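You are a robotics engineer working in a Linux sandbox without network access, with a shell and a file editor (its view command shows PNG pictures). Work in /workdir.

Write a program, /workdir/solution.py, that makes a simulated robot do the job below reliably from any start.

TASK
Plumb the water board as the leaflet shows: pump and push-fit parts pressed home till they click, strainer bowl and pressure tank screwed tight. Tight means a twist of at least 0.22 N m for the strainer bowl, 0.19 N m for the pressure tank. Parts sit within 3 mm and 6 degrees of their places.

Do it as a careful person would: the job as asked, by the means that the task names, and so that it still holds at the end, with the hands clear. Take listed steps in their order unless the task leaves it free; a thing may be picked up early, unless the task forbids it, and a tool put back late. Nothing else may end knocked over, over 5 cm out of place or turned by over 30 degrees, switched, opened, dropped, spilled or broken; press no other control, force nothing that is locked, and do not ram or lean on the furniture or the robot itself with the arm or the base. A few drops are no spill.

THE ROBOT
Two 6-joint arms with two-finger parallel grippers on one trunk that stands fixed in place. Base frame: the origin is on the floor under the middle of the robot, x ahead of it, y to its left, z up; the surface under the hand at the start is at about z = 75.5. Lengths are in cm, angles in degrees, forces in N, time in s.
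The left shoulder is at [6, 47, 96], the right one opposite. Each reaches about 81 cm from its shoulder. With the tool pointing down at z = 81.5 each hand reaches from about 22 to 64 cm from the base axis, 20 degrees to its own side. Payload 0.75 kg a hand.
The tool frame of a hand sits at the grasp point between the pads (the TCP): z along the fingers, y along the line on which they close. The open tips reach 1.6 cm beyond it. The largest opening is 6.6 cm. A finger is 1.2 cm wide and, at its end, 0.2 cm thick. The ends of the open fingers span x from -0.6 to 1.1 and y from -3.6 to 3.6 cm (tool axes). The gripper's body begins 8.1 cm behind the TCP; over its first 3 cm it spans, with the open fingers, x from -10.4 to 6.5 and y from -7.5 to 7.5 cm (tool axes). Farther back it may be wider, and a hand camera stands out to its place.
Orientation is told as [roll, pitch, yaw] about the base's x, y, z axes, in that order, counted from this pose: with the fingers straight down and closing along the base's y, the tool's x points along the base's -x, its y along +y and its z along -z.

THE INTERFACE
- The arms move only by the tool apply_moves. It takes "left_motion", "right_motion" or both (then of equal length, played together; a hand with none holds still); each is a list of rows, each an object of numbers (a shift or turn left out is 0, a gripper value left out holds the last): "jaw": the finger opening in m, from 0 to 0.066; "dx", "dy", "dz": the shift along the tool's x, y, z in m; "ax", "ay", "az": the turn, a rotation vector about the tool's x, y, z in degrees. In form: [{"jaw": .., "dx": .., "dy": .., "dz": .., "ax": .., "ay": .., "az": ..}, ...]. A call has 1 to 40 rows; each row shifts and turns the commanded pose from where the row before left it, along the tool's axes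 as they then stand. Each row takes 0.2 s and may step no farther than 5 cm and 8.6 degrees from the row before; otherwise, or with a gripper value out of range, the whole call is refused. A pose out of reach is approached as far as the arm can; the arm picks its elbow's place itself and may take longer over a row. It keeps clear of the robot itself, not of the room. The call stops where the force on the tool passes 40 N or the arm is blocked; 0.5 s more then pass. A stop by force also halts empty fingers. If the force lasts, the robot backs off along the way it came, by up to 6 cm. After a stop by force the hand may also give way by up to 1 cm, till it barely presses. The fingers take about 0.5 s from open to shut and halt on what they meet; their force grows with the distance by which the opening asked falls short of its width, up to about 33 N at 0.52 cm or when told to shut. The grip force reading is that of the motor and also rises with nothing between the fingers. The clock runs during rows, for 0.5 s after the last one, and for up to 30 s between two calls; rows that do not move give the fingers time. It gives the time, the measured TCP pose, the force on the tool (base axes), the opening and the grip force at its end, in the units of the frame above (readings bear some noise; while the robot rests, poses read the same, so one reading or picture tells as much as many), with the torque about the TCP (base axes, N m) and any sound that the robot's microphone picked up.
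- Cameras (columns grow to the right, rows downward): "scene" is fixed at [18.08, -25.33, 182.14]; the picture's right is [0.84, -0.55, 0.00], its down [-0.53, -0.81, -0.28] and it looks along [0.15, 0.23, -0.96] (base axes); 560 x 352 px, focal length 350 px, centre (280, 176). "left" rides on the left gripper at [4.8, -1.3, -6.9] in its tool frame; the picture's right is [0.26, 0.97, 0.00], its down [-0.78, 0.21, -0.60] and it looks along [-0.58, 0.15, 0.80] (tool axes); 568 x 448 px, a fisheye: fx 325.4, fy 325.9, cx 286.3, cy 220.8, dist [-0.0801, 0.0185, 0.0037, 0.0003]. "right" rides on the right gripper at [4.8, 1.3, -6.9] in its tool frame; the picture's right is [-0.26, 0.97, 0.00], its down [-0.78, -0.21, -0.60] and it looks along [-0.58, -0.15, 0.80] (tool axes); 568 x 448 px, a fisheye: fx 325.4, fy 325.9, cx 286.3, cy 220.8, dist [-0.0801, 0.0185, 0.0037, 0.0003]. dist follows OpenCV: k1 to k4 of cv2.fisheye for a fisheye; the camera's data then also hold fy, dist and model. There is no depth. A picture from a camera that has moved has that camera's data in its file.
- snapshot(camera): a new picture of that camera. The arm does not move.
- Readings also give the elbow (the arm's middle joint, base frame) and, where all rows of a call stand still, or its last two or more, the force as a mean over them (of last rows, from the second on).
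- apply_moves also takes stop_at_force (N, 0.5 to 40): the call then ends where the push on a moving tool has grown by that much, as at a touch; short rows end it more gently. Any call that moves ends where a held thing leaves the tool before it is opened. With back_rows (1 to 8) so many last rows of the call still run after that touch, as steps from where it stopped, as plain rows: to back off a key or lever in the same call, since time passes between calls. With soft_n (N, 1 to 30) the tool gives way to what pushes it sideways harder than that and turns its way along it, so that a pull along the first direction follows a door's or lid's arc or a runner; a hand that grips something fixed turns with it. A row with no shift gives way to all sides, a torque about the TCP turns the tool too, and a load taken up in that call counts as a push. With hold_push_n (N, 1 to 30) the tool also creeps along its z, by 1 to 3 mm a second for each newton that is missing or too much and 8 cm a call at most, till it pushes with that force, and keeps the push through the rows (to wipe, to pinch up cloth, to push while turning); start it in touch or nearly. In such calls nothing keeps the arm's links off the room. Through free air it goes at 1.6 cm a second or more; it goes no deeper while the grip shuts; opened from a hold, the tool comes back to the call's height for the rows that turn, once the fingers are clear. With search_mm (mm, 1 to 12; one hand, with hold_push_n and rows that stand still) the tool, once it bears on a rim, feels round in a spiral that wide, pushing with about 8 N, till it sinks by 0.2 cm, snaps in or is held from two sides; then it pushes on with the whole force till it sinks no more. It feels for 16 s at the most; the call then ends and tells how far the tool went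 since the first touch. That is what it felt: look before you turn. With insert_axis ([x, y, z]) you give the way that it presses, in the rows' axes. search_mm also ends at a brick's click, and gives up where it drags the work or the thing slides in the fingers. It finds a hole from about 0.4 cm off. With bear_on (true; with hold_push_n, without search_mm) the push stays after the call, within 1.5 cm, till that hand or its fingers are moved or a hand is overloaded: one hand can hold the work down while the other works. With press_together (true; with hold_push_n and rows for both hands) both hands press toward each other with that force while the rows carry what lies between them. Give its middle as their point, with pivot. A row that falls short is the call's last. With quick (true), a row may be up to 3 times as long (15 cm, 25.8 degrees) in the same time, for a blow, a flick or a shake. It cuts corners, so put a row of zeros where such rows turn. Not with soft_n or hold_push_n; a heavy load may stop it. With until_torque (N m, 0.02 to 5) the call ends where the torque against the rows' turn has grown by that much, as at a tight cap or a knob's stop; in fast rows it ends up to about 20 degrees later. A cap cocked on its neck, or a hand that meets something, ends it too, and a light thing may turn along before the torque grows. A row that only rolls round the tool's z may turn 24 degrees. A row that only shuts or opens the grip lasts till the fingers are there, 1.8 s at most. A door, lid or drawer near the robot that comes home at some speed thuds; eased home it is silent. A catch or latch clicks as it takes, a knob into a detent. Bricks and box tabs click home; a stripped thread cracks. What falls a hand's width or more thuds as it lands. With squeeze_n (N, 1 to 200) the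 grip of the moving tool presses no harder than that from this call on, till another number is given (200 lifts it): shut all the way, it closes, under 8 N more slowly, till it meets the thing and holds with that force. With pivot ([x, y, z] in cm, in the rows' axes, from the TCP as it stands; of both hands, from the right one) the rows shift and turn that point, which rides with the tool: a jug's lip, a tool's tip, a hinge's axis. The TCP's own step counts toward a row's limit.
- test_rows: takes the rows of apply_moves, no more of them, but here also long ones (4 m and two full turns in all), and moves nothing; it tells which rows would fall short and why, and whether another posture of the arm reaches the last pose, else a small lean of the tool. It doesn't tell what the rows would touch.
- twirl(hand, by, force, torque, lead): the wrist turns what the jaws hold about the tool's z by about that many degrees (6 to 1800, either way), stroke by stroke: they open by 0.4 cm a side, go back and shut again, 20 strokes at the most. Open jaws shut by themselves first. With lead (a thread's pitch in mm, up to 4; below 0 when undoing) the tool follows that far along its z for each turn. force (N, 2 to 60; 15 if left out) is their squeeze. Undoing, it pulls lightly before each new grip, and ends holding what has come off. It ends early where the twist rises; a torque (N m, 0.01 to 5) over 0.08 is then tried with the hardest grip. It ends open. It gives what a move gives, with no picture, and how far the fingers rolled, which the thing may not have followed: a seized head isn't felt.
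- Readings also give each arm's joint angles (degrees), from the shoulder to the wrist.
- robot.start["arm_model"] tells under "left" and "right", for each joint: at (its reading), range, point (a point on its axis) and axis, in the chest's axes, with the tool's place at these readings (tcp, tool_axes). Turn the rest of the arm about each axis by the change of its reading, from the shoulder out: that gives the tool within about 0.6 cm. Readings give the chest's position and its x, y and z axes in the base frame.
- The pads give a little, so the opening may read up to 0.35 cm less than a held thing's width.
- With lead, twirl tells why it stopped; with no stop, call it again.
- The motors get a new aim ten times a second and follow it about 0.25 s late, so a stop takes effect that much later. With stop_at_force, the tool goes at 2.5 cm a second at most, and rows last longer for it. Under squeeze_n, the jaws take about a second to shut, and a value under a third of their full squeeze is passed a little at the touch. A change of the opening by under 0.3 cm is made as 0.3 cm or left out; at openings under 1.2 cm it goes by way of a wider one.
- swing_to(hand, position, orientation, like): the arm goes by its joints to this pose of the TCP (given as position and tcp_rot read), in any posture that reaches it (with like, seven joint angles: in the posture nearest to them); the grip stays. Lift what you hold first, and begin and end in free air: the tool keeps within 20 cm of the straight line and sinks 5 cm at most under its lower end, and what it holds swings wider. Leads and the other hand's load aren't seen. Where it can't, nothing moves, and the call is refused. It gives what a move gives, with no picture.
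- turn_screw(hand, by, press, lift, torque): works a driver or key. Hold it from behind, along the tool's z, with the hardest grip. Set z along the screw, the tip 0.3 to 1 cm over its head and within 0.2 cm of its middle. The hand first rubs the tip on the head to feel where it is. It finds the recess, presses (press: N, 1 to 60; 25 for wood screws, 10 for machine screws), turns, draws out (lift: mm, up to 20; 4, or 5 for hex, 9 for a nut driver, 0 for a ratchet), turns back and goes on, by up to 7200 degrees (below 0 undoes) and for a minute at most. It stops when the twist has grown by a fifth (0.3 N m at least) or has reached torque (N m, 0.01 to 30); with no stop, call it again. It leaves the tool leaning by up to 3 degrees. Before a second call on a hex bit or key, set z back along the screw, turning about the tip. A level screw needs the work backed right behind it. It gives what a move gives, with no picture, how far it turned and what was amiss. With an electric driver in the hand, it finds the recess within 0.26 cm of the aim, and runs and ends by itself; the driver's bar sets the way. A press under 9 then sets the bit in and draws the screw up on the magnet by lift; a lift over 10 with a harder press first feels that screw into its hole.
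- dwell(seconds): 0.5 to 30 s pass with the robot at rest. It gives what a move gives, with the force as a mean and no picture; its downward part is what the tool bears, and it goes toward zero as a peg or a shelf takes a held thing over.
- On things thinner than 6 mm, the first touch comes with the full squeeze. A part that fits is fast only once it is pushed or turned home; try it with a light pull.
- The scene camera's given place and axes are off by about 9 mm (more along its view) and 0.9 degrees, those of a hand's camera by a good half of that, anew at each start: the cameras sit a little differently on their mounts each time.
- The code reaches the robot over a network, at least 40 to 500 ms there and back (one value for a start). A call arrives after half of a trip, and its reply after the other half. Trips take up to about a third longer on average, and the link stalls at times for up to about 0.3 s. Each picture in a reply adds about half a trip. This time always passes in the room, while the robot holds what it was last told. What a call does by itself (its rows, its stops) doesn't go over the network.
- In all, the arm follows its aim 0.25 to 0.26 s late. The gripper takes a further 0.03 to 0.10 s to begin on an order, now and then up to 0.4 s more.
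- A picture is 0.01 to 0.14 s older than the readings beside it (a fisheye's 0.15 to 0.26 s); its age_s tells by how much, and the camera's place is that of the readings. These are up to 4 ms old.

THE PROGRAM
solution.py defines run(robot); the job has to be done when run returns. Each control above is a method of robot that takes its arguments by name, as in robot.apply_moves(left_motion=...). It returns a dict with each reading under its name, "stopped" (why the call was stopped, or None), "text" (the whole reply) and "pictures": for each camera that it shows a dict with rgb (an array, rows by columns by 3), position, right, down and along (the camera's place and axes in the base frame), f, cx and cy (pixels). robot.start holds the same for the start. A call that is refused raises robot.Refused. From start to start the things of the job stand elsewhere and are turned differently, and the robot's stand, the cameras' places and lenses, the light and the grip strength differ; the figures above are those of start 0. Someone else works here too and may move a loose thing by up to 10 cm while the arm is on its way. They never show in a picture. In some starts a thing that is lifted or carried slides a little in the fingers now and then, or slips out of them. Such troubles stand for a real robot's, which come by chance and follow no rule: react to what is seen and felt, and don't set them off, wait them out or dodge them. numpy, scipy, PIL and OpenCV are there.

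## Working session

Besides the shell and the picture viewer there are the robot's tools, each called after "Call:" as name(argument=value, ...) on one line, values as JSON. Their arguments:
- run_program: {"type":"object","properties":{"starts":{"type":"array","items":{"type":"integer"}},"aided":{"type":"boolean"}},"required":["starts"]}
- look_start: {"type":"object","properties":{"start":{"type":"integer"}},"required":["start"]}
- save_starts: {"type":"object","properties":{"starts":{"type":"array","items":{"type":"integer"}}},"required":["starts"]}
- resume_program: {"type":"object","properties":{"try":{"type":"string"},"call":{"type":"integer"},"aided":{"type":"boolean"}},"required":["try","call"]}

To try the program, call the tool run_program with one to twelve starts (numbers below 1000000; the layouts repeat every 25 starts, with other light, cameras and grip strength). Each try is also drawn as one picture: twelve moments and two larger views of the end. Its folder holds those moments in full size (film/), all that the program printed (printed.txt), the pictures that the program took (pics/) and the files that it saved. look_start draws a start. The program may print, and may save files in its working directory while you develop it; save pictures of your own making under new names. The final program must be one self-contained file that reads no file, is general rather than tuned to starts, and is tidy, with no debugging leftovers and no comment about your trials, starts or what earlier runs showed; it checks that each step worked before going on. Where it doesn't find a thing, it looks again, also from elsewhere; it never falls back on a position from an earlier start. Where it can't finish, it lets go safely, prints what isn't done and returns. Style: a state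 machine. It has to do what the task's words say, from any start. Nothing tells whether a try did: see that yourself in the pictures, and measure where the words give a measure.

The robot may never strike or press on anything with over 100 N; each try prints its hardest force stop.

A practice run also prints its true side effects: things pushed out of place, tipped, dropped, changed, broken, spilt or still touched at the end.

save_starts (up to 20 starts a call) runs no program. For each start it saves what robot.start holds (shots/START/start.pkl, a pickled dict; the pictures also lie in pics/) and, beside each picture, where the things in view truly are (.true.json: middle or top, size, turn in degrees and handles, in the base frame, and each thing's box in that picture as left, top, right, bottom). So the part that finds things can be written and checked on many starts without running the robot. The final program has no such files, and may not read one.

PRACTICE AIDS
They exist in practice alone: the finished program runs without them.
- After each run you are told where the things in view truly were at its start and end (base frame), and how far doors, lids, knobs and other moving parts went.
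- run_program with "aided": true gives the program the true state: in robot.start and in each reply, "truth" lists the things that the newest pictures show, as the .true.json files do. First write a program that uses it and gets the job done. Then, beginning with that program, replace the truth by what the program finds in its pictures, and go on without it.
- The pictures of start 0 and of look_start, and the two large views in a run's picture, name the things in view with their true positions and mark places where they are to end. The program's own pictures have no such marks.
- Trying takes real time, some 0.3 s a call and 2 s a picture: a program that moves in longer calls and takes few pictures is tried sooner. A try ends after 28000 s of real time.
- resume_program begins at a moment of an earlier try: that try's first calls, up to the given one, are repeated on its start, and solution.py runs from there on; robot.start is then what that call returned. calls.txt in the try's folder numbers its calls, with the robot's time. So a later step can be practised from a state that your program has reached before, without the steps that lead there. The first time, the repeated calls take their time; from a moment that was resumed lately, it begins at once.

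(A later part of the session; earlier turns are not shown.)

```bash
cd /workdir; ls; ls src dev tmp runs; wc -l src/*; cat src/00_head.py src/10_math.py src/20_solids.py
```

```text
dev
pics
runs
shots
solution.py
src
start0
tmp
dev:
P.json
S.py
__pycache__
build.py
dims.py
geo.py
lib0.py
models.py

runs:
002_start1
004_start0
005_start0
006_start0
006_start11
006_start24
006_start4
007_start0
007_start9

src:
00_head.py
10_math.py
20_solids.py
30_parts.py
35_jobs.py
40_fit.py
50_arm.py
55_rig.py
60_eyes.py

tmp:
a.png
b0.pkl
b0.png
b0.py
b1.pkl
b1.py
b11.png
b24.png
b4.png
fg.py
fr.py
fr2.py
fr3.py
hx.py
k0.py
k1.py
m.png
m2.png
o.py
t1.py
tab.py
v.py
z.py
   18 src/00_head.py
  109 src/10_math.py
  201 src/20_solids.py
  146 src/30_parts.py
   74 src/35_jobs.py
  204 src/40_fit.py
  163 src/50_arm.py
  146 src/55_rig.py
  122 src/60_eyes.py
 1183 total
"""Plumbs the water board as its leaflet shows.

Lengths are in cm, angles in degrees, forces in N. A pose is a 4 x 4 matrix in the base frame.

The hand cameras place everything: solid models of the board and its parts are fitted to the edges
in their pictures. The same fits correct the arms' kinematics. A planner picks grips that both
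reach and clear the surroundings, and a state machine works through the leaflet's steps.
"""
import functools
import itertools

import cv2
import numpy as np
from scipy.spatial import ConvexHull
from scipy.spatial.distance import cdist
from scipy.spatial.transform import Rotation

cv2.setNumThreads(1)
# ---------------------------------------------------------------- poses

X, Y, Z = np.eye(3)


def unit(v):
    v = np.asarray(v, float)
    return v / (np.linalg.norm(v, axis=-1, keepdims=True) + 1e-12)


def norm(v):
    return np.linalg.norm(v, axis=-1)


def dot(a, b):
    return np.einsum('...i,...i->...', a, b)


def angle(a, b):
    return np.degrees(np.arccos(np.clip(dot(unit(a), unit(b)), -1, 1)))


def wrap(degrees):
    return (degrees + 180) % 360 - 180


def heading(v):
    return np.degrees(np.arctan2(v[..., 1], v[..., 0]))


def pose(rotation=None, position=(0, 0, 0)):
    result = np.eye(4)
    if rotation is not None:
        result[:3, :3] = rotation
    result[:3, 3] = position
    return result


def shift(x, y=None, z=None):
    return pose(None, x if y is None else (x, y, z))


def translations(steps):
    result = np.tile(np.eye(4), (len(steps), 1, 1))
    result[:, :3, 3] = steps
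    return result


def turn(axis, degrees):
    """Pose of a pure rotation; a stack of them for an array of angles."""
    radians = np.radians(degrees)[..., None, None]
    cross = np.cross(np.eye(3), unit(axis))
    result = np.zeros(radians.shape[:-2] + (4, 4))
    result[..., :3, :3] = np.eye(3) + np.sin(radians) * cross + (1 - np.cos(radians)) * (cross @ cross)
    result[..., 3, 3] = 1
    return result


def turn_about(point, axis, degrees):
    return shift(point) @ turn(axis, degrees) @ shift(-np.asarray(point, float))


def inverse(poses):
    result = np.zeros_like(poses)
    result[..., :3, :3] = np.swapaxes(poses[..., :3, :3], -1, -2)
    result[..., :3, 3] = -np.einsum('...ji,...j->...i', poses[..., :3, :3], poses[..., :3, 3])
    result[..., 3, 3] = 1
    return result


def carry(poses, points):
    """The points moved by a pose, or by each of a stack of poses."""
    points = np.asarray(points, float)
    moved = points @ np.swapaxes(poses[..., :3, :3], -1, -2)
    return moved + (poses[..., :3, 3] if points.ndim == 1 else poses[..., None, :3, 3])


def nudged(start, step):
    """The pose turned about its own origin by step[:3] and shifted by step[3:], in base axes."""
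    return pose(Rotation.from_rotvec(step[:3], degrees=True).as_matrix() @ start[:3, :3], start[:3, 3] + step[3:])


def offset(start, end):
    """The step that nudges start into end."""
    rotation = Rotation.from_matrix(end[..., :3, :3] @ np.swapaxes(start[..., :3, :3], -1, -2))
    return np.concatenate([rotation.as_rotvec(degrees=True), end[..., :3, 3] - start[..., :3, 3]], -1)


def apart(a, b):
    """Distance and angle between two poses."""
    step = offset(a, b)
    return norm(step[3:]), norm(step[:3])


def frame(z_axis, y_hint, position=(0, 0, 0)):
    z_axis = unit(z_axis)
    x_axis = unit(np.cross(y_hint, z_axis))
    return pose(np.column_stack([x_axis, np.cross(z_axis, x_axis), z_axis]), position)


def across(axis):
    """Two unit vectors square to the axis and to each other."""
    first = unit(np.cross(axis, X if abs(axis[0]) < 0.8 else Y))
    return first, np.cross(axis, first)


def stiffness(degrees, cm):
    """Information matrix of a pose that is known to so many degrees and cm along the base axes."""
    return np.diag(1 / np.r_[np.broadcast_to(degrees, 3), np.broadcast_to(cm, 3)].astype(float) ** 2)
# ---------------------------------------------------------------- solid models

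MAX_FACES = 16


class Rod:
    """A cylinder or cone from a to b. trust weighs its edges in a fit; 0 only hides what is behind."""

    def __init__(self, a, b, radius, colour, cap=None, end_radius=None, trust=1.0, rims=(1, 1)):
        self.a = np.array(a, float)
        self.length = norm(np.array(b, float) - self.a)
        self.axis = unit(np.array(b, float) - self.a)
        self.radii = radius, radius if end_radius is None else end_radius
        self.colour, self.cap = colour, cap or colour
        self.trust, self.rims = trust, rims
        self.middle = self.a + self.axis * self.length / 2
        self.reach = np.hypot(self.length / 2, max(self.radii))

    def edges(self, eye, spacing):
        """Points, tangents and steps along the rims and along the outline seen from the eye."""
        u, v = across(self.axis)
        found = []
        for radius, height, wanted in zip(self.radii, (0, self.length), self.rims):
            if wanted:
                count = int(np.clip(round(6.28 * radius / spacing / 4) * 4, 12, 64))
                t = np.linspace(0, 2 * np.pi, count, endpoint=False)[:, None]
                found.append((self.a + height * self.axis + radius * (np.cos(t) * u + np.sin(t) * v),
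                              np.cos(t) * v - np.sin(t) * u, 6.28 * radius / count))
        count = int(min(round(self.length / spacing), 60))
        if count:
            e, slope = eye - self.a, (self.radii[1] - self.radii[0]) / self.length
            cosine = (self.radii[0] + slope * (e @ self.axis)) / (np.hypot(e @ u, e @ v) + 1e-9)
            heights = (np.arange(count)[:, None] + 0.5) * self.length / count
            for side in (-1, 1):
                t = np.arctan2(e @ v, e @ u) + side * np.arccos(np.clip(cosine, -1, 1))
                radial = np.cos(t) * u + np.sin(t) * v
                along = self.axis + slope * radial
                found.append((self.a + self.radii[0] * radial + heights * along,
                              np.tile(unit(along), (count, 1)), self.length / count))
        return found

    def distance(self, points):
        relative = points - self.middle
        height = relative @ self.axis
        radial = np.sqrt(np.maximum(dot(relative, relative) - height ** 2, 0))
        radial = radial - np.interp(height, (-self.length / 2, self.length / 2), self.radii)
        axial = np.abs(height) - self.length / 2
        return np.hypot(np.maximum(radial, 0), np.maximum(axial, 0)) + np.minimum(np.maximum(radial, axial), 0)


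class Hull:
    """A convex solid with flat faces; faces that look up have the cap's colour."""

    def __init__(self, corners, colour, cap=None, trust=1.0):
        self.corners = np.array(corners, float)
        self.colour, self.cap, self.trust = colour, cap or colour, trust
        hull = ConvexHull(self.corners)
        self.faces = hull.equations[np.unique(hull.equations.round(4) + 0.0, axis=0, return_index=True)[1]]
        on_face = np.abs(self.corners @ self.faces[:, :3].T + self.faces[:, 3]) < 1e-3
        self.lines = [(i, j) for i, j in itertools.combinations(sorted(hull.vertices), 2)
                      if (on_face[i] & on_face[j]).sum() >= 2]
        self.middle = self.corners.mean(0)
        self.reach = norm(self.corners - self.middle).max()

    def edges(self, eye, spacing):
        found = []
        for i, j in self.lines:
            line = self.corners[j] - self.corners[i]
            count = int(min(round(norm(line) / spacing), 40))
            if count:
                found.append((self.corners[i] + (np.arange(count)[:, None] + 0.5) / count * line,
                              np.tile(unit(line), (count, 1)), norm(line) / count))
        return found

    def distance(self, points):
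        return (points @ self.faces[:, :3].T + self.faces[:, 3]).max(-1)


def box(xs, ys, zs, colour, cap=None, trust=1.0):
    return Hull(list(itertools.product(xs, ys, zs)), colour, cap, trust)


def upright(x, y, z0, z1, radius, colour, cap=None, **options):
    return Rod((x, y, z0), (x, y, z1), radius, colour, cap, **options)


class Shape:
    """Solids that move together."""

    def __init__(self, solids, spacing=0.3):
        self.solids, self.spacing = solids, spacing
        rods = [s for s in solids if isinstance(s, Rod)]
        hulls = [s for s in solids if isinstance(s, Hull)]
        ordered = rods + hulls
        self.rod_count = len(rods)
        self.middles = np.array([s.middle for s in ordered])
        self.reaches = np.array([s.reach for s in ordered])
        self.colours = np.array([(s.colour, s.cap) for s in ordered], float)
        self.trusts = np.array([s.trust for s in ordered], float)
        self.rods = np.array([(*s.a, *s.axis, s.length, *s.radii) for s in rods]).reshape(-1, 9)
        self.faces = np.array([np.resize(s.faces, (MAX_FACES, 4)) for s in hulls]).reshape(-1, MAX_FACES, 4)
        self.middle = (self.middles.min(0) + self.middles.max(0)) / 2
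        self.reach = (norm(self.middles - self.middle) + self.reaches).max()

    def edges(self, eye):
        """Points, tangents, steps and trust of all edges that a fit may use."""
        found = [(p, t, np.full(len(p), step), np.full(len(p), s.trust))
                 for s in self.solids if s.trust > 0 for p, t, step in s.edges(eye, self.spacing)]
        return [np.concatenate(column) for column in zip(*found)]

    def distance(self, points, within):
        """Distance of each point from the shape; exact only where it is under within."""
        result = np.array(np.broadcast_to(within, len(points)), float)
        for solid in self.solids:
            near = np.flatnonzero(norm(points - solid.middle) - solid.reach < result)
            if len(near):
                result[near] = np.minimum(result[near], solid.distance(points[near]))
        return result

    def marks(self):
        """Points spread evenly over the shape's edges."""
        points = np.vstack([self.edges(self.middle + 1000 * eye)[0] for eye in (X + 0.1 * Z, Y + 0.1 * Z)])
        chosen, gaps = [], norm(points - self.middle) + 100
        for _ in range(40):
            chosen.append(points[gaps.argmax()])
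            gaps = np.minimum(gaps, norm(points - chosen[-1]))
        return np.array(chosen)

    def cast(self, eye, rays):
        """Depth, colour and trust of what each ray from the eye meets first."""
        towards = self.middles - eye
        along = rays @ towards.T
        ray, solid = np.nonzero((dot(towards, towards) - along ** 2 < self.reaches ** 2) & (along > -self.reaches))
        depth, cap = np.empty(len(ray)), np.empty(len(ray), int)
        rod = solid < self.rod_count
        with np.errstate(divide='ignore', invalid='ignore'):
            depth[rod], cap[rod] = self._meet_rods(eye, rays[ray[rod]], self.rods[solid[rod]])
            depth[~rod], cap[~rod] = self._meet_hulls(eye, rays[ray[~rod]], self.faces[solid[~rod] - self.rod_count])
        order = np.argsort(-depth)
        result = np.full(len(rays), np.inf), np.zeros((len(rays), 3)), np.zeros(len(rays))
        for column, values in zip(result, (depth, self.colours[solid, cap], self.trusts[solid])):
            column[ray[order]] = values[order]
        return result

    @staticmethod
    def _meet_rods(eye, rays, rods):
        start, axis, length, r0, r1 = eye - rods[:, :3], rods[:, 3:6], *rods[:, 6:].T
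        slope, h0, dh = (r1 - r0) / length, dot(start, axis), dot(rays, axis)
        radius = r0 - 0.002 + slope * h0
        a = 1 - dh ** 2 * (1 + slope ** 2)
        b = dot(start, rays) - h0 * dh - radius * slope * dh
        c = dot(start, start) - h0 ** 2 - radius ** 2
        side = (-b - np.sqrt(b * b - a * c)) / a
        height = h0 + side * dh
        side = np.where((side > 0) & (height >= 0) & (height <= length), side, np.inf)
        end = (np.where(dh < 0, length, 0) - h0) / dh
        end = np.where((end > 0) & (a * end ** 2 + 2 * b * end + c <= 0), end, np.inf)
        return np.minimum(side, end), (end < side) & (dh < 0)

    @staticmethod
    def _meet_hulls(eye, rays, faces):
        rate = dot(faces[..., :3], rays[:, None])
        t = -(faces[..., :3] @ eye + faces[..., 3] + 0.001) / rate
        entries = np.where(rate < 0, t, -np.inf)
        entry, leave = entries.max(1), np.where(rate >= 0, t, np.inf).min(1)
        top = faces[np.arange(len(rays)), entries.argmax(1), 2] > 0.9
        return np.where((entry < leave) & (leave > 0), np.maximum(entry, 0), np.inf), top


class Body:
    """A shape at a pose."""

    def __init__(self, name, shape, at=None):
        self.name, self.shape, self.pose = name, shape, at

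    @property
    def position(self):
        return self.pose[:3, 3]

    @property
    def middle(self):
        return carry(self.pose, self.shape.middle)

    def distance(self, points, within):
        return self.shape.distance(carry(inverse(self.pose), points), within)


def cast(bodies, eye, rays):
    """Depth, colour, trust and index of the body that each ray meets first."""
    depth, colour = np.full(len(rays), np.inf), np.tile(np.array(WOOD, float), (len(rays), 1))
    trust, index = np.ones(len(rays)), np.full(len(rays), -1)
    for i, body in enumerate(bodies):
        towards = body.middle - eye
        near = np.flatnonzero(towards @ towards - (rays @ towards) ** 2 < body.shape.reach ** 2)
        if len(near):
            d, c, t = body.shape.cast(carry(inverse(body.pose), eye), rays[near] @ body.pose[:3, :3])
            nearer = d < depth[near]
            hit = near[nearer]
            depth[hit], colour[hit], trust[hit], index[hit] = d[nearer], c[nearer], t[nearer], i
    return depth, colour, trust, index
```

```bash
cd /workdir; cat src/30_parts.py src/35_jobs.py
```

```text
# ---------------------------------------------------------------- the things of the job

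WOOD, PALE_WOOD, PLY_EDGE, HOLE = (195, 150, 95), (235, 200, 130), (150, 115, 60), (95, 70, 40)
BROWN, WHITE, SHADED_WHITE, PAPER = (98, 72, 58), (228, 218, 203), (200, 186, 168), (185, 172, 152)
GREY, DARK_GREY, BLACK, BORE = (150, 147, 138), (85, 82, 75), (36, 34, 30), (80, 70, 58)
SKY, AZURE, BRASS, YELLOW = (80, 140, 195), (45, 100, 170), (185, 125, 25), (235, 185, 20)
CLEAR, MESH, RUBBER = (175, 160, 125), (140, 115, 85), (225, 70, 40)
PAINTS = {'blue': (45, 75, 150), 'red': (185, 45, 35), 'green': (50, 115, 45)}

TABLE, BOARD_TOP, RACK_TOP = 74.0, 75.5, 76.2
MANIFOLD_X, PORT_TOP = 7.5, 4.0
PORTS = {'blue': 17.0, 'red': 11.8, 'green': 6.6, 'link': 1.0, 'gauge': -4.2, 'tank': -11.5, 'stop': -17.8}
CRADLE, STRAINER, OUTLET = (-4.5, -3.5), (-7.0, 16.0), (-9.0, 10.0)


def hexagon(x, y, z0, z1, radius, colour, cap=None):
    corners = np.radians(np.arange(0, 360, 60))
    return Hull([(x + radius * np.cos(t), y + radius * np.sin(t), z) for t in corners for z in (z0, z1)], colour, cap)


def patch(x, y, z, half_x, half_y, colour):
    return box((x - half_x, x + half_x), (y - half_y, y + half_y), (z - 0.3, z + 0.01), colour)


def socket(x, y, foot, top, colour, collet=SKY):
    """An upright push-fit socket with its coloured collet."""
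    return [upright(x, y, foot, top - 0.04, 1.09, colour, rims=(0, 1), trust=0.5),
            upright(x, y, top - 0.3, top, 0.96, collet, rims=(0, 1), trust=2),
            upright(x, y, top - 0.1, top + 0.01, 0.6, min(colour, BORE), rims=(0, 1), trust=2)]


def board_shape():
    x, (cx, cy), (sx, sy) = MANIFOLD_X, CRADLE, STRAINER
    solids = [box((-12.5, 12.5), (-20.5, 20.5), (-1.5, 0), PLY_EDGE, BROWN, trust=0.3),
              Rod((x, -19.3, 1.3), (x, 18.8, 1.3), 1.1, WHITE, trust=0.5),
              hexagon(x, PORTS['tank'], 3.0, 4.08, 1.44, (150, 90, 15), (250, 200, 90)),
              hexagon(x, PORTS['tank'], 3.8, 4.09, 0.89, (90, 50, 10)),
              upright(x, PORTS['tank'], 1.3, 3.0, 1.15, (120, 75, 15), rims=(0, 0), trust=0.5),
              upright(sx, sy, 0, 2.22, 2.7, BLACK, (48, 45, 40)),
              upright(sx, sy, 2.22, 3.48, 1.92, BLACK, (52, 49, 44), rims=(0, 1)),
              upright(sx, sy, 3.4, 3.49, 1.38, (28, 26, 24), rims=(0, 1)),
              Rod((sx, sy, 1.3), (*OUTLET, 1.3), 0.75, BLACK, rims=(0, 0), trust=0.3),
              Rod((sx, sy, 1.3), (sx, sy + 4.4, 1.3), 0.8, BLACK, trust=0)]
    solids += socket(*OUTLET, 0, PORT_TOP, BLACK)
    for name, y in PORTS.items():
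        if name != 'tank':
            solids += socket(x, y, 1.3, PORT_TOP, WHITE)
    for y in (14.4, 3.8, -7.8):
        solids += [Rod((x, y - 0.5, 1.3), (x, y + 0.5, 1.3), 1.17, (115, 112, 105)),
                   box((x - 2, x + 2), (y - 0.5, y + 0.5), (0, 0.25), DARK_GREY, trust=0)]
    for k in (-1, 1):
        solids += [box((cx + k * 2.41, cx + k * 3.01), (cy - 6.62, cy + 6.62), (0, 0.8), DARK_GREY, GREY),
                   box((cx - 3.01, cx + 3.01), (cy + k * 6.02, cy + k * 6.62), (0, 0.8), DARK_GREY, GREY),
                   patch(cx + k, -7.5, 0.02, 0.41, 0.41, (210, 140, 30))]
        solids += [upright(k * 11.3, y, 0, 0.1, 0.4, (200, 195, 185), rims=(0, 1)) for y in (-19.3, 19.3)]
    return Shape(solids, 0.4)


def stand_shape(half_x, half_y, holes, extras=()):
    """A parts board with its square holes."""
    plate = box((-half_x, half_x), (-half_y, half_y), (TABLE - RACK_TOP, 0), (190, 155, 90), PALE_WOOD, trust=0.5)
    return Shape([plate, *extras] + [patch(x, y, 0, half, half, HOLE) for x, y, half in holes], 0.4)


def rack_shape():
    holes = [(-4.5, -5.5, 1.24), (-4.5, 6, 0.64), (-11.5, -4.5, 0.64)] + [(3.5, y, 0.64) for y in (-5.2, 0, 5.2)]
    extras = [box((-7.5, -1.5), (0.1, 0.9), (0, 0.8), WOOD, trust=0), upright(-4.5, 0.5, 0.8, 1.6, 0.4, WOOD, trust=0)]
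    return stand_shape(15.5, 8.5, holes, extras)


def holder_shape():
    return stand_shape(9.5, 8, [(-6, 4.5, 0.65), (-6, -4.5, 0.65), (-0.5, 4.5, 0.65), (7, 4.5, 0.65), (4, -4, 0.84)])


def leaflet_shape():
    return Shape([Hull([(x, y, z) for y in (-21, 21) for x, z in ((0, 0), (14, 26.5), (19.3, 0))], PAPER)], 1.0)


def pump_shape():
    head = [(k * (2.58 - inset), y, z) for k in (-1, 1) for inset, z in ((0, 1.2), (0, 5.95), (0.45, 6.4))
            for y in (2.0 + inset, 7.07 - inset)]
    return Shape([box((-2.33, 2.33), (-5.9, 5.9), (0, 0.8), BLACK, trust=0.5),
                  Rod((0, -7.0, 3.68), (0, 2.0, 3.68), 2.44, BLACK),
                  Rod((0, -7.5, 3.68), (0, -7.0, 3.68), 2.14, GREY, trust=0.5),
                  Rod((0, 7.07, 3.68), (0, 8.0, 3.68), 1.4, BLACK, trust=0.5),
                  Hull(head, AZURE, trust=0.4), patch(0, 4.57, 6.4, 0.81, 1.81, WHITE),
                  Rod((-4.5, 4.5, 1.7), (4.5, 4.5, 1.7), 0.8, BLACK, trust=0),
                  *socket(-4.5, 4.5, 1.0, 3.96, BLACK), *socket(4.5, 4.5, 1.0, 3.96, BLACK)])


def link_shape(span, colour):
    solids = [Rod((0, -span / 2, 4.05), (0, span / 2, 4.05), 0.58, colour, rims=(0, 0))]
    for k in (-1, 1):
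        y = k * span / 2
        solids += [upright(0, y, 0, 1.73, 0.58, colour, rims=(1, 0)), upright(0, y, 1.73, 4.8, 1.03, WHITE),
                   Rod((0, y, 4.05), (0, y - k * 2.26, 4.05), 1.03, WHITE, rims=(0, 1)),
                   upright(0, y, 4.8, 5.1, 1.03, WHITE, end_radius=0.75, rims=(0, 1), trust=0.5)]
    return Shape(solids, 0.25)


def tank_shape():
    return Shape([upright(0, 0, 0, 1.06, 0.78, BRASS, rims=(1, 0)), upright(0, 0, 1.06, 1.84, 1.37, BRASS, trust=0.1),
                  upright(0, 0, 1.84, 3.33, 1.1, AZURE, end_radius=2.79, trust=0.5),
                  upright(0, 0, 3.33, 5.77, 2.79, AZURE, rims=(0, 0)), upright(0, 0, 5.77, 8.81, 2.79, WHITE),
                  upright(0, 0, 8.81, 10.49, 2.79, AZURE, rims=(0, 1)),
                  upright(0, 0, 10.49, 11.06, 2.79, AZURE, end_radius=2.52, rims=(0, 1), trust=0.5),
                  upright(0, 0, 11.06, 12.3, 2.52, AZURE, end_radius=0.6, rims=(0, 0), trust=0.5),
                  upright(0, 0, 12.3, 13.4, 0.42, BLACK)])


def gauge_shape():
    return Shape([upright(0, 0, 0, 2.0, 0.58, BRASS, rims=(1, 0)), upright(0, 0, 2.0, 2.65, 0.9, BRASS, trust=0.1),
                  upright(0, 0, 2.65, 2.85, 1.9, (140, 110, 70), end_radius=2.1, rims=(0, 0), trust=0.5),
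                  upright(0, 0, 2.85, 4.7, 2.1, (150, 130, 100), (240, 235, 228), rims=(0, 1))], 0.25)


def stop_shape():
    return Shape([upright(0, 0, 0, 1.73, 0.59, YELLOW, rims=(1, 0)), upright(0, 0, 1.73, 3.15, 0.9, YELLOW),
                  upright(0, 0, 3.15, 3.3, 0.9, YELLOW, end_radius=0.72, rims=(0, 1))], 0.15)


def screen_shape():
    return Shape([upright(0, 0, 0, 0.22, 1.2, SHADED_WHITE, trust=0.3),
                  upright(0, 0, 0.22, 3.78, 1.1, MESH, rims=(0, 0), trust=0.5), upright(0, 0, 3.78, 4, 1.2, WHITE),
                  upright(0, 0, 3.9, 4.01, 0.91, (130, 105, 75), rims=(0, 1))], 0.2)


def ring_shape():
    points = [(2.32 * np.cos(t), 2.32 * np.sin(t), 0.2) for t in np.radians(np.arange(0, 361, 18))]
    return Shape([Rod(a, b, 0.2, RUBBER, rims=(0, 0)) for a, b in zip(points, points[1:])], 0.35)


def bowl_shape():
    return Shape([upright(0, 0, 0, 1.6, 2.6, CLEAR, trust=0.5), upright(0, 0, 1.6, 4.3, 2.35, CLEAR),
                  upright(0, 0, 4.3, 4.8, 2.35, CLEAR, end_radius=1.9, rims=(0, 1))])


def riser_shape(colour):
    return Shape([upright(0, 0, 0, 6.2, 0.59, colour),
                  upright(0, 0, 6.1, 6.21, 0.42, tuple(0.35 * c for c in colour), rims=(0, 1))], 0.2)


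def valve_shape(colour):
    return Shape([*socket(0, 0, 0, 5.59, WHITE, tuple(0.8 * c + 50 for c in colour)),
                  Rod((0, 0, 2.85), (-1.7, 0, 2.85), 0.72, colour, rims=(0, 0), trust=0.5),
                  Rod((-1.97, -1.4, 2.85), (-1.97, 1.4, 2.85), 0.38, colour)], 0.2)
# ---------------------------------------------------------------- parts, their grips and their seats

PAD = np.array([0.35, 0.0, 0.9])         # where a part sits between the finger pads, in the tool frame
LEANS, SPINS = np.arange(0, 181, 10), np.arange(0, 360, 10)


class Part(Body):
    """A loose part.

    seat is its place in the board's frame, depth how far it sinks into that place, and joint how it
    is fixed there. handles are the round stretches where it may be gripped: middle, axis, diameter
    and a cost. folds tells how often it looks the same in a full turn about its z; 0 means round.
    """

    def __init__(self, name, shape, seat, depth, joint, handles, folds=0, squeeze=200, weight=0.2):
        super().__init__(name, shape)
        self.seat, self.depth, self.joint, self.handles = seat, depth, joint, handles
        self.folds, self.squeeze, self.weight = folds, squeeze, weight
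        self.fitted = False

    def grips(self):
        return Grips(self)


class Grips:
    """All ways to hold a part, as poses of the tool in its frame, with the spins about a handle side by side."""

    def __init__(self, part):
        poses, widths, costs = [], [], []
        for middle, axis, diameter, cost in part.handles:
            base = frame(axis, across(axis)[0], middle) @ turn(Z, SPINS)
            for lean, roll in itertools.product(LEANS, (0, 180)):
                poses.append(base @ turn(Y, 180 - lean) @ turn(Z, roll) @ shift(-PAD))
                widths.append(np.full(len(SPINS), diameter))
                costs.append(np.full(len(SPINS), cost, float))
        self.poses, self.widths, self.costs = (np.concatenate(column) for column in (poses, widths, costs))
        self.openings = np.minimum(self.widths + 1.4, OPEN)
        for width in np.unique(self.widths):
            chosen = np.flatnonzero(self.widths == width)
            for jaw in (width + 0.3, self.openings[chosen[0]]):
                balls = placed(self.poses[chosen], hand_balls(jaw))
                gaps = part.shape.distance(balls[..., :3].reshape(-1, 3), 5.0).reshape(balls.shape[:2]) - balls[..., 3]
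                self.costs[chosen[gaps.min(1) < 0]] = np.inf


def make_parts():
    """The parts in the leaflet's order."""
    def port(name, z):
        return shift(MANIFOLD_X, PORTS[name], z)

    def link(name, span, colour, seat):
        handles = [((0, 0, 4.05), Y, 1.16, 0)] + [((0, k * span / 2, 3.6), Z, 2.06, 3) for k in (-1, 1)]
        return Part(name, link_shape(span, colour), seat, 1.7, 'push', handles, folds=2)

    stem = PORT_TOP - 1.72
    parts = [
        Part('pump', pump_shape(), shift(*CRADLE, 0), 0.8, 'push', [((0, 0.3, 3.68), Y, 4.88, 0)], folds=1, weight=4),
        Part('screen', screen_shape(), shift(*STRAINER, 2.6), 0.9, 'set', [((0, 0, 3.2), Z, 2.3, 0)], squeeze=6),
        Part('ring', ring_shape(), shift(*STRAINER, 2.22), 1.3, 'set', [((0, 0, 0.7), Z, 5.0, 0)], squeeze=2),
        Part('bowl', bowl_shape(), shift(*STRAINER, 2.5), 1.0, 'screw', [((0, 0, 3.2), Z, 4.7, 0)]),
        link('short link', 7.5, BLACK, shift(MANIFOLD_X - 3.75, PORTS['link'], stem) @ turn(Z, 90)),
        link('long link', 9.0, PAINTS['blue'], shift(OUTLET[0], OUTLET[1] - 4.5, stem)),
        Part('tank', tank_shape(), port('tank', 3.03), 1.05, 'screw',
             [((0, 0, 9.3), Z, 5.58, 0), ((0, 0, 7.0), Z, 5.58, 0), ((0, 0, 4.5), Z, 5.58, 1)], weight=1.5),
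        Part('stop', stop_shape(), port('stop', stem), 1.7, 'push', [((0, 0, 2.65), Z, 1.8, 0), ((0, 0, 0.7), Z, 1.18, 1)]),
        Part('gauge', gauge_shape(), port('gauge', stem), 1.7, 'push', [((0, 0, 3.7), Z, 4.2, 0), ((0, 0, 0.8), Z, 1.16, 1)])]
    parts += [Part(f'{colour} riser', riser_shape(PAINTS[colour]), port(colour, stem), 1.7, 'push',
                   [((0, 0, 4.8), Z, 1.18, 0), ((0, 0, 3.4), Z, 1.18, 0.5), ((0, 0, 1.4), Z, 1.18, 0.5)])
              for colour in ('green', 'red', 'blue')]
    parts += [Part(f'{colour} valve', valve_shape(PAINTS[colour]), port(colour, stem + 4.5), 1.7, 'push',
                   [((0, 0, 4.5), Z, 2.16, 0), ((0, 0, 1.1), Z, 2.16, 1)], folds=1)
              for colour in ('green', 'red', 'blue')]
    return parts
```

```bash
cd /workdir; cat src/50_arm.py src/55_rig.py
```

```text
# ---------------------------------------------------------------- the arms

UPPER_ARM, FOREARM, HAND, BEND = np.hypot(30, 6), 30.0, 19.97, np.degrees(np.arctan2(30, 6))
FINGERS_DOWN = np.diag([-1.0, 1.0, -1.0])
WRIST_TO_TOOL = shift(HAND, 0, 0) @ turn(Y, -90) @ pose(FINGERS_DOWN)
JOINT_LIMITS = np.array([(-100, -85, 17, -165, 14, -168), (110, 67, 172, 165, 112, 168)], float)
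PLAY = np.array([0.25, 0.95, 0.62, 0.3, 0.4, 0.25])             # degrees that friction holds each joint back
COMPLIANCE = np.array([0.3, 0.43, 0.27, 2.0, 1.2, 3.0])         # degrees that each joint gives per N m
ERROR_SPREAD = np.array([0.8, 0.4, 0.7, 2.8, 1.8, 2.4, 0.5, 0.3, 0.3, 0.3, 0.3, 0.2, 0.2, 0.08, 0.08, 0.08])
OPEN = 6.6


def finger_shape(side):
    blade = [(x, side * y, z) for z, xs, ys in ((1.6, (-0.085, 0.955), (0, 0.01)), (-4, (-1.97, 2.05), (0.48, 2.59)))
             for x in xs for y in ys]
    return Shape([Hull(blade, BLACK), box((1.5, 3.6), (0, side * 2.6), (-7, -2.5), BLACK, trust=-1),
                  box((-3.2, 3.6), (side * 0.4, side * 2.6), (-9, -3.8), BLACK, trust=-1)], 0.12)


FINGERS = {side: finger_shape(side) for side in (-1, 1)}


def finger_bodies(tool, width):
    return [Body('finger', shape, tool @ shift(0, side * width / 2, 0)) for side, shape in FINGERS.items()]


def finger_balls(width):
    """Balls (x, y, z, radius) that fill both fingers, in the tool frame."""
    balls = []
    for z in (1.5, 1.0, 0.4, -0.3, -1.2, -2.3, -3.6, -5.2, -7.0):
        back = 1.6 - z
        radius = min(0.08 + 0.16 * back, 1.15)
        xs = np.linspace(max(-0.085 - 0.336 * back, -2.7) + radius, 0.955 + 0.21 * back - radius, 3)
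        balls += [(x, side * (width / 2 + 0.07 * back + radius), z, radius) for x in xs for side in (-1, 1)]
    return np.array(balls)


PALM_BALLS = np.array([(0, y, -9.9, 2.4) for y in (-5.7, -2.85, 0, 2.85, 5.7)]
                      + [(4.7, -1, -8, 2.1), (4.7, 1, -8, 2.1), (3.2, 0, -11, 2.3), (-8.2, 0, -12, 3.0),
                         (-4.2, 0, -13, 2.7), (0, 0, -13.5, 3.4), (0, 0, -17, 3.3), (0, 0, -20, 3.8)])


def hand_balls(width):
    return np.vstack([finger_balls(width), PALM_BALLS])


def placed(poses, balls):
    centres = carry(poses, balls[:, :3])
    return np.concatenate([centres, np.broadcast_to(balls[:, 3:], centres.shape[:-1] + (1,))], -1)


class Arm:
    """Kinematics of one arm. Joint angles are as read; poses are true unless they are called nominal."""

    def __init__(self, side, start):
        self.side, self.sign = side, 1 if side == 'right' else -1
        self.shoulder = np.array(start['chest position']) + (6, -47 * self.sign, 0)
        self.error = np.zeros(len(ERROR_SPREAD))
        self.read(start)
        self.aim = self.joints + self.lag(self.joints, 0)
        self.stated_mount = inverse(self.nominal(self.joints)) @ View(start['pictures'][side]).pose
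        self.mount, self.mount_information = self.stated_mount, stiffness(0.35, 0.4)
        self.load, self.grip = None, None

    def read(self, reply):
        rotation = Rotation.from_euler('xyz', reply[f'{self.side}_tcp_rot'], degrees=True).as_matrix()
        self.joints = self.nominal_joints(pose(rotation @ FINGERS_DOWN, reply[f'{self.side}_position']))
        self.width = reply[f'{self.side}_width']
        self.force = np.array(reply[f'{self.side}_contact_force'])
        self.torque = np.array(reply[f'{self.side}_ft_torque'])

    def _links(self, joints):
        q = np.moveaxis(np.asarray(joints, float), -1, 0)
        upper = shift(self.shoulder) @ turn(Z, self.sign * q[0]) @ turn(Y, q[1] - BEND)
        elbow = upper @ shift(UPPER_ARM, 0, 0) @ turn(Y, q[2] - 90 + BEND)
        wrist = elbow @ shift(FOREARM, 0, 0) @ turn(X, self.sign * q[3])
        return elbow, wrist, wrist @ turn(Y, q[4]) @ turn(X, self.sign * q[5]) @ WRIST_TO_TOOL

    def nominal(self, joints):
        return self._links(joints)[2]

    def nominal_joints(self, tools):
        hand = tools @ inverse(WRIST_TO_TOOL)
        wrist = hand[..., :3, 3] - self.shoulder
        reach = norm(wrist)
        rise = np.degrees(np.arcsin(wrist[..., 2] / reach))
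        upper, lower = (np.degrees(np.arccos(np.clip((a * a + reach ** 2 - b * b) / (2 * a * reach), -1, 1)))
                        for a, b in ((UPPER_ARM, FOREARM), (FOREARM, UPPER_ARM)))
        m = inverse(turn(Z, heading(wrist)) @ turn(Y, lower - rise)) @ hand
        wrist_angles = np.degrees([self.sign * np.arctan2(m[..., 1, 0], -m[..., 2, 0]),
                                   np.arccos(np.clip(m[..., 0, 0], -1, 1)),
                                   self.sign * np.arctan2(m[..., 0, 1], m[..., 0, 2])])
        return np.stack([self.sign * heading(wrist), BEND - rise - upper, 90 - BEND + upper + lower, *wrist_angles], -1)

    def _ends(self, error):
        """How the arm's foot and its hand sit differently from the drawing."""
        foot = nudged(shift(self.shoulder), np.r_[error[9:11], 0, error[6:9]]) @ shift(-self.shoulder)
        return foot, nudged(np.eye(4), np.r_[error[11:13], 0, error[13:16]])

    def forward(self, joints, error=None):
        error = self.error if error is None else error
        foot, hand = self._ends(error)
        return foot @ self.nominal(joints + error[:6]) @ hand

    def solve(self, tools):
        foot, hand = self._ends(self.error)
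        return self.nominal_joints(inverse(foot) @ tools @ inverse(hand)) - self.error[:6]

    @property
    def tool(self):
        return self.forward(self.joints)

    @staticmethod
    def slack(joints):
        """Degrees left to the nearest joint limit."""
        return np.minimum(joints - JOINT_LIMITS[0], JOINT_LIMITS[1] - joints).min(-1)

    def joint_torques(self, joints, force, point, torque=(0, 0, 0)):
        """What a force at a point and a torque put on each joint, in N m."""
        elbow, wrist, tool = self._links(joints)
        axes = np.array([self.sign * Z, elbow[:3, 1], elbow[:3, 1], self.sign * wrist[:3, 0], wrist[:3, 1],
                         self.sign * tool[:3, 2]])
        origins = np.array([self.shoulder, self.shoulder, elbow[:3, 3]] + 3 * [wrist[:3, 3]])
        return dot(axes, np.cross(point - origins, force) / 100 + torque)

    def give(self, joints, force, point, torque=(0, 0, 0)):
        """How far the aim must lie beyond the joints for the hand to exert this force and torque."""
        return COMPLIANCE * self.joint_torques(joints, force, point, torque)

    def lag(self, joints, directions):
        """How far the aim lies beyond the joints when they come to rest from these directions."""
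        tool = self.nominal(joints)
        sag = np.array([0, -0.012 * norm(tool[:2, 3] - self.shoulder[:2]), -0.25, 0, -0.15, 0])
        weight = self.load.weight if getattr(self, 'load', None) else 0
        return sag + PLAY * directions + self.give(joints, weight * Z, tool[:3, 3])

    def strain(self):
        """The aim's lead over the joints as the force reading tells it, which is taken at the wrist."""
        return self.give(self.joints, -self.force, self._links(self.joints)[1][:3, 3], -self.torque)

    def balls(self, joints, width):
        """Balls that fill the hand and the arm at each of a stack of postures."""
        elbow, wrist, _ = self._links(joints)
        along = np.array([(x, 0, 0, 3.6) for x in (0, 6, 12, 18, 24)])
        return np.concatenate([placed(self.forward(joints), hand_balls(width)), placed(elbow, along)], -2)

    def rows_to(self, aims, pace=1.0):
        """Rows that take the aim through these postures, none longer than pace times the limit."""
        rows = []
        for aim in aims:
            count = max(1, int(np.ceil(norm(aim - self.aim) / 30 / pace)))
            while True:
                poses = self.nominal(self.aim + np.linspace(0, 1, count + 1)[:, None] * (aim - self.aim))
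                steps = inverse(poses[:-1]) @ poses[1:]
                turns = Rotation.from_matrix(steps[:, :3, :3]).as_rotvec(degrees=True)
                excess = max(norm(steps[:, :3, 3]).max() / 4.9, norm(turns).max() / 8.5) / pace
                if excess <= 1:
                    break
                count = max(count + 1, int(count * excess))
            rows += [dict(zip(('dx', 'dy', 'dz', 'ax', 'ay', 'az'), map(float, (*step[:3, 3] / 100, *rotation))))
                     for step, rotation in zip(steps, turns)]
            self.aim = aim
        return rows
# ---------------------------------------------------------------- moving among things

class Trouble(Exception):
    """A step can't go on as planned."""


class Rig:
    """Both arms, the things around them, and the moves that keep clear of those."""

    def __init__(self, robot):
        self.robot = robot
        self.left, self.right = self.arms = [Arm(side, robot.start) for side in ('left', 'right')]
        self.bodies = []
        self.heard = ''

    def other(self, arm):
        return self.right if arm is self.left else self.left

    # -- clearance

    def gaps(self, balls, skip=(), within=3.0):
        """The smallest gap between each set of balls and the table or the things on it."""
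        flat = balls.reshape(-1, 4)
        gaps = np.minimum(flat[:, 2] - flat[:, 3] - TABLE, within)
        for body in self.bodies:
            if body.pose is not None and body not in skip:
                near = np.flatnonzero(norm(flat[:, :3] - body.middle) - flat[:, 3] < body.shape.reach + gaps)
                if len(near):
                    gaps[near] = body.distance(flat[near, :3], gaps[near] + flat[near, 3]) - flat[near, 3]
        return gaps.reshape(balls.shape[:-1]).min(-1)

    def clearance(self, arm, postures, width):
        """The gap between an arm with its load and everything else, at each of a stack of postures."""
        balls, other = arm.balls(postures, width), self.other(arm)
        if arm.load:
            marks = np.c_[carry(inverse(arm.grip), arm.load.shape.marks), np.zeros(len(arm.load.shape.marks))]
            balls = np.concatenate([balls, placed(arm.forward(postures), marks)], -2)
        return np.minimum(self.gaps(balls, [arm.load]), ball_gaps(balls, other.balls(other.joints, other.width)))

    # -- calls

    def play(self, arm, rows, **options):
        """Plays the rows; tells why the robot stopped, if it did."""
        for first in range(0, len(rows), 40):
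            reply = self.robot.apply_moves(**{f'{arm.side}_motion': rows[first:first + 40]}, **options)
            self.take(reply)
            if reply['stopped']:
                arm.aim = arm.joints + arm.lag(arm.joints, 0) + arm.strain()
                return reply['stopped']
        return None

    def take(self, reply):
        self.heard += ' '.join(line for line in reply['text'].lower().splitlines() if 'sound' in line or 'hear' in line)
        for arm in self.arms:
            arm.read(reply)
            if arm.load:
                arm.load.pose = arm.tool @ inverse(arm.grip)

    def move(self, arm, postures, pace=1.0, jaw=None, rest=0, **options):
        """Moves through the postures in free air, leading each joint by what its friction holds back."""
        aims, here, directions = [], arm.joints, np.full(6, np.nan)
        for posture in postures:
            before, directions = directions, np.clip((posture - here) / 0.08, -1, 1)
            if pace < 0.5 and not np.allclose(before, directions, atol=0.5):
                aims.append(here + arm.lag(here, directions))
            aims.append(posture + arm.lag(posture, directions))
            here = posture
        before = arm.joints
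        rows = arm.rows_to(aims, pace) + [{}] * rest
        if jaw is not None:
            rows[0]['jaw'] = jaw / 100
        stopped = self.play(arm, rows, **options)
        if not stopped:
            slid = np.abs(arm.joints - (before if len(postures) == 1 else postures[-2])) > 0.15
            arm.aim = np.where(slid, arm.joints + arm.lag(arm.joints, directions), arm.aim)
        return stopped

    def line(self, arm, goal, pace=0.2, **options):
        """Moves the tool straight to the goal."""
        start, step = arm.tool, offset(arm.tool, goal)
        count = int(np.ceil(max(norm(step[3:]) / 2.5, norm(step[:3]) / 8, 0.1)))
        postures = arm.solve(np.array([nudged(start, step * (k + 1) / count) for k in range(count)]))
        if arm.slack(postures).min() < -4:
            raise Trouble('a straight move is out of reach')
        return self.move(arm, postures, pace, **options)

    def settle(self, arm, goal, within=0.05, tries=3):
        for _ in range(tries):
            distance, degrees = apart(arm.tool, goal)
            if distance < within and degrees < 10 * within:
                return
            self.line(arm, goal, rest=1)

    def grip(self, arm, jaw, squeeze=200):
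        self.play(arm, [{'jaw': jaw / 100}, {}], squeeze_n=squeeze)

    # -- routes

    def travel(self, arm, goal, jaw=None):
        """Goes to the posture by a clear route."""
        width = max(arm.width, jaw or 0)
        if self.move(arm, self.route(arm, goal, width), pace=0.8 if arm.load else 1.0, jaw=jaw):
            raise Trouble(f'the {arm.side} arm was stopped on its way')

    def route(self, arm, goal, width):
        ends = np.array([arm.joints, goal])
        tips = arm.forward(ends)[:, :3, 3]
        room = self.clearance(arm, ends, width)

        @functools.cache
        def clear(first, last):
            first, last = np.array(first), np.array(last)
            count = int(np.ceil(np.abs(last - first) @ (1.2, 1.2, 0.9, 0.3, 0.4, 0.2) / 2)) + 1
            postures = first + np.linspace(0, 1, count + 1)[:, None] * (last - first)
            away = norm(arm.forward(postures)[:, None, :3, 3] - tips)
            wanted = np.minimum((np.minimum(room, 1.5) - 0.15 + 0.15 * away).min(1), 2.5)
            return (self.clearance(arm, postures, width) >= wanted).all()

        def detours():
            yield []
            lifts = np.array([(0, -1, 0, 0, 0.5, 0), (0, -1.5, 1, 0, 0.3, 0)])
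            for first, last in sorted(itertools.product((0, 4, 8, 14, 22, 32), repeat=2), key=sum)[1:]:
                for lift in lifts:
                    yield [end + size * lift for end, size in zip(ends, (first, last)) if size]
            random = np.random.default_rng(0)
            for _ in range(40):
                near = ends + random.normal(size=(2, 6)) * (6, 4, 6, 5, 5, 5) + random.uniform(0, 15, (2, 1)) * lifts[1]
                yield [near[0], ends.mean(0) + random.normal(size=6) * 15 + 35 * lifts[1], near[1]]

        for detour in detours():
            path = [tuple(ends[0]), *(tuple(np.clip(q, *JOINT_LIMITS)) for q in detour), tuple(goal)]
            if all(clear(first, last) for first, last in zip(path, path[1:])):
                return np.array(path[1:])
        raise Trouble(f'no clear route for the {arm.side} arm')

    def park(self, arm):
        """Draws the arm up and out of the other's way."""
        home = np.array([10, -25, 115, 0, 70, 0], float)
        if np.abs(arm.joints - home)[:3].max() > 5:
            self.travel(arm, home)


def ball_gaps(balls, others):
    """The smallest gap between each set of balls and one other set."""
    gaps = cdist(balls[..., :3].reshape(-1, 3), others[:, :3]) - others[:, 3]
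    return (gaps.min(1).reshape(balls.shape[:-1]) - balls[..., 3]).min(-1)
```

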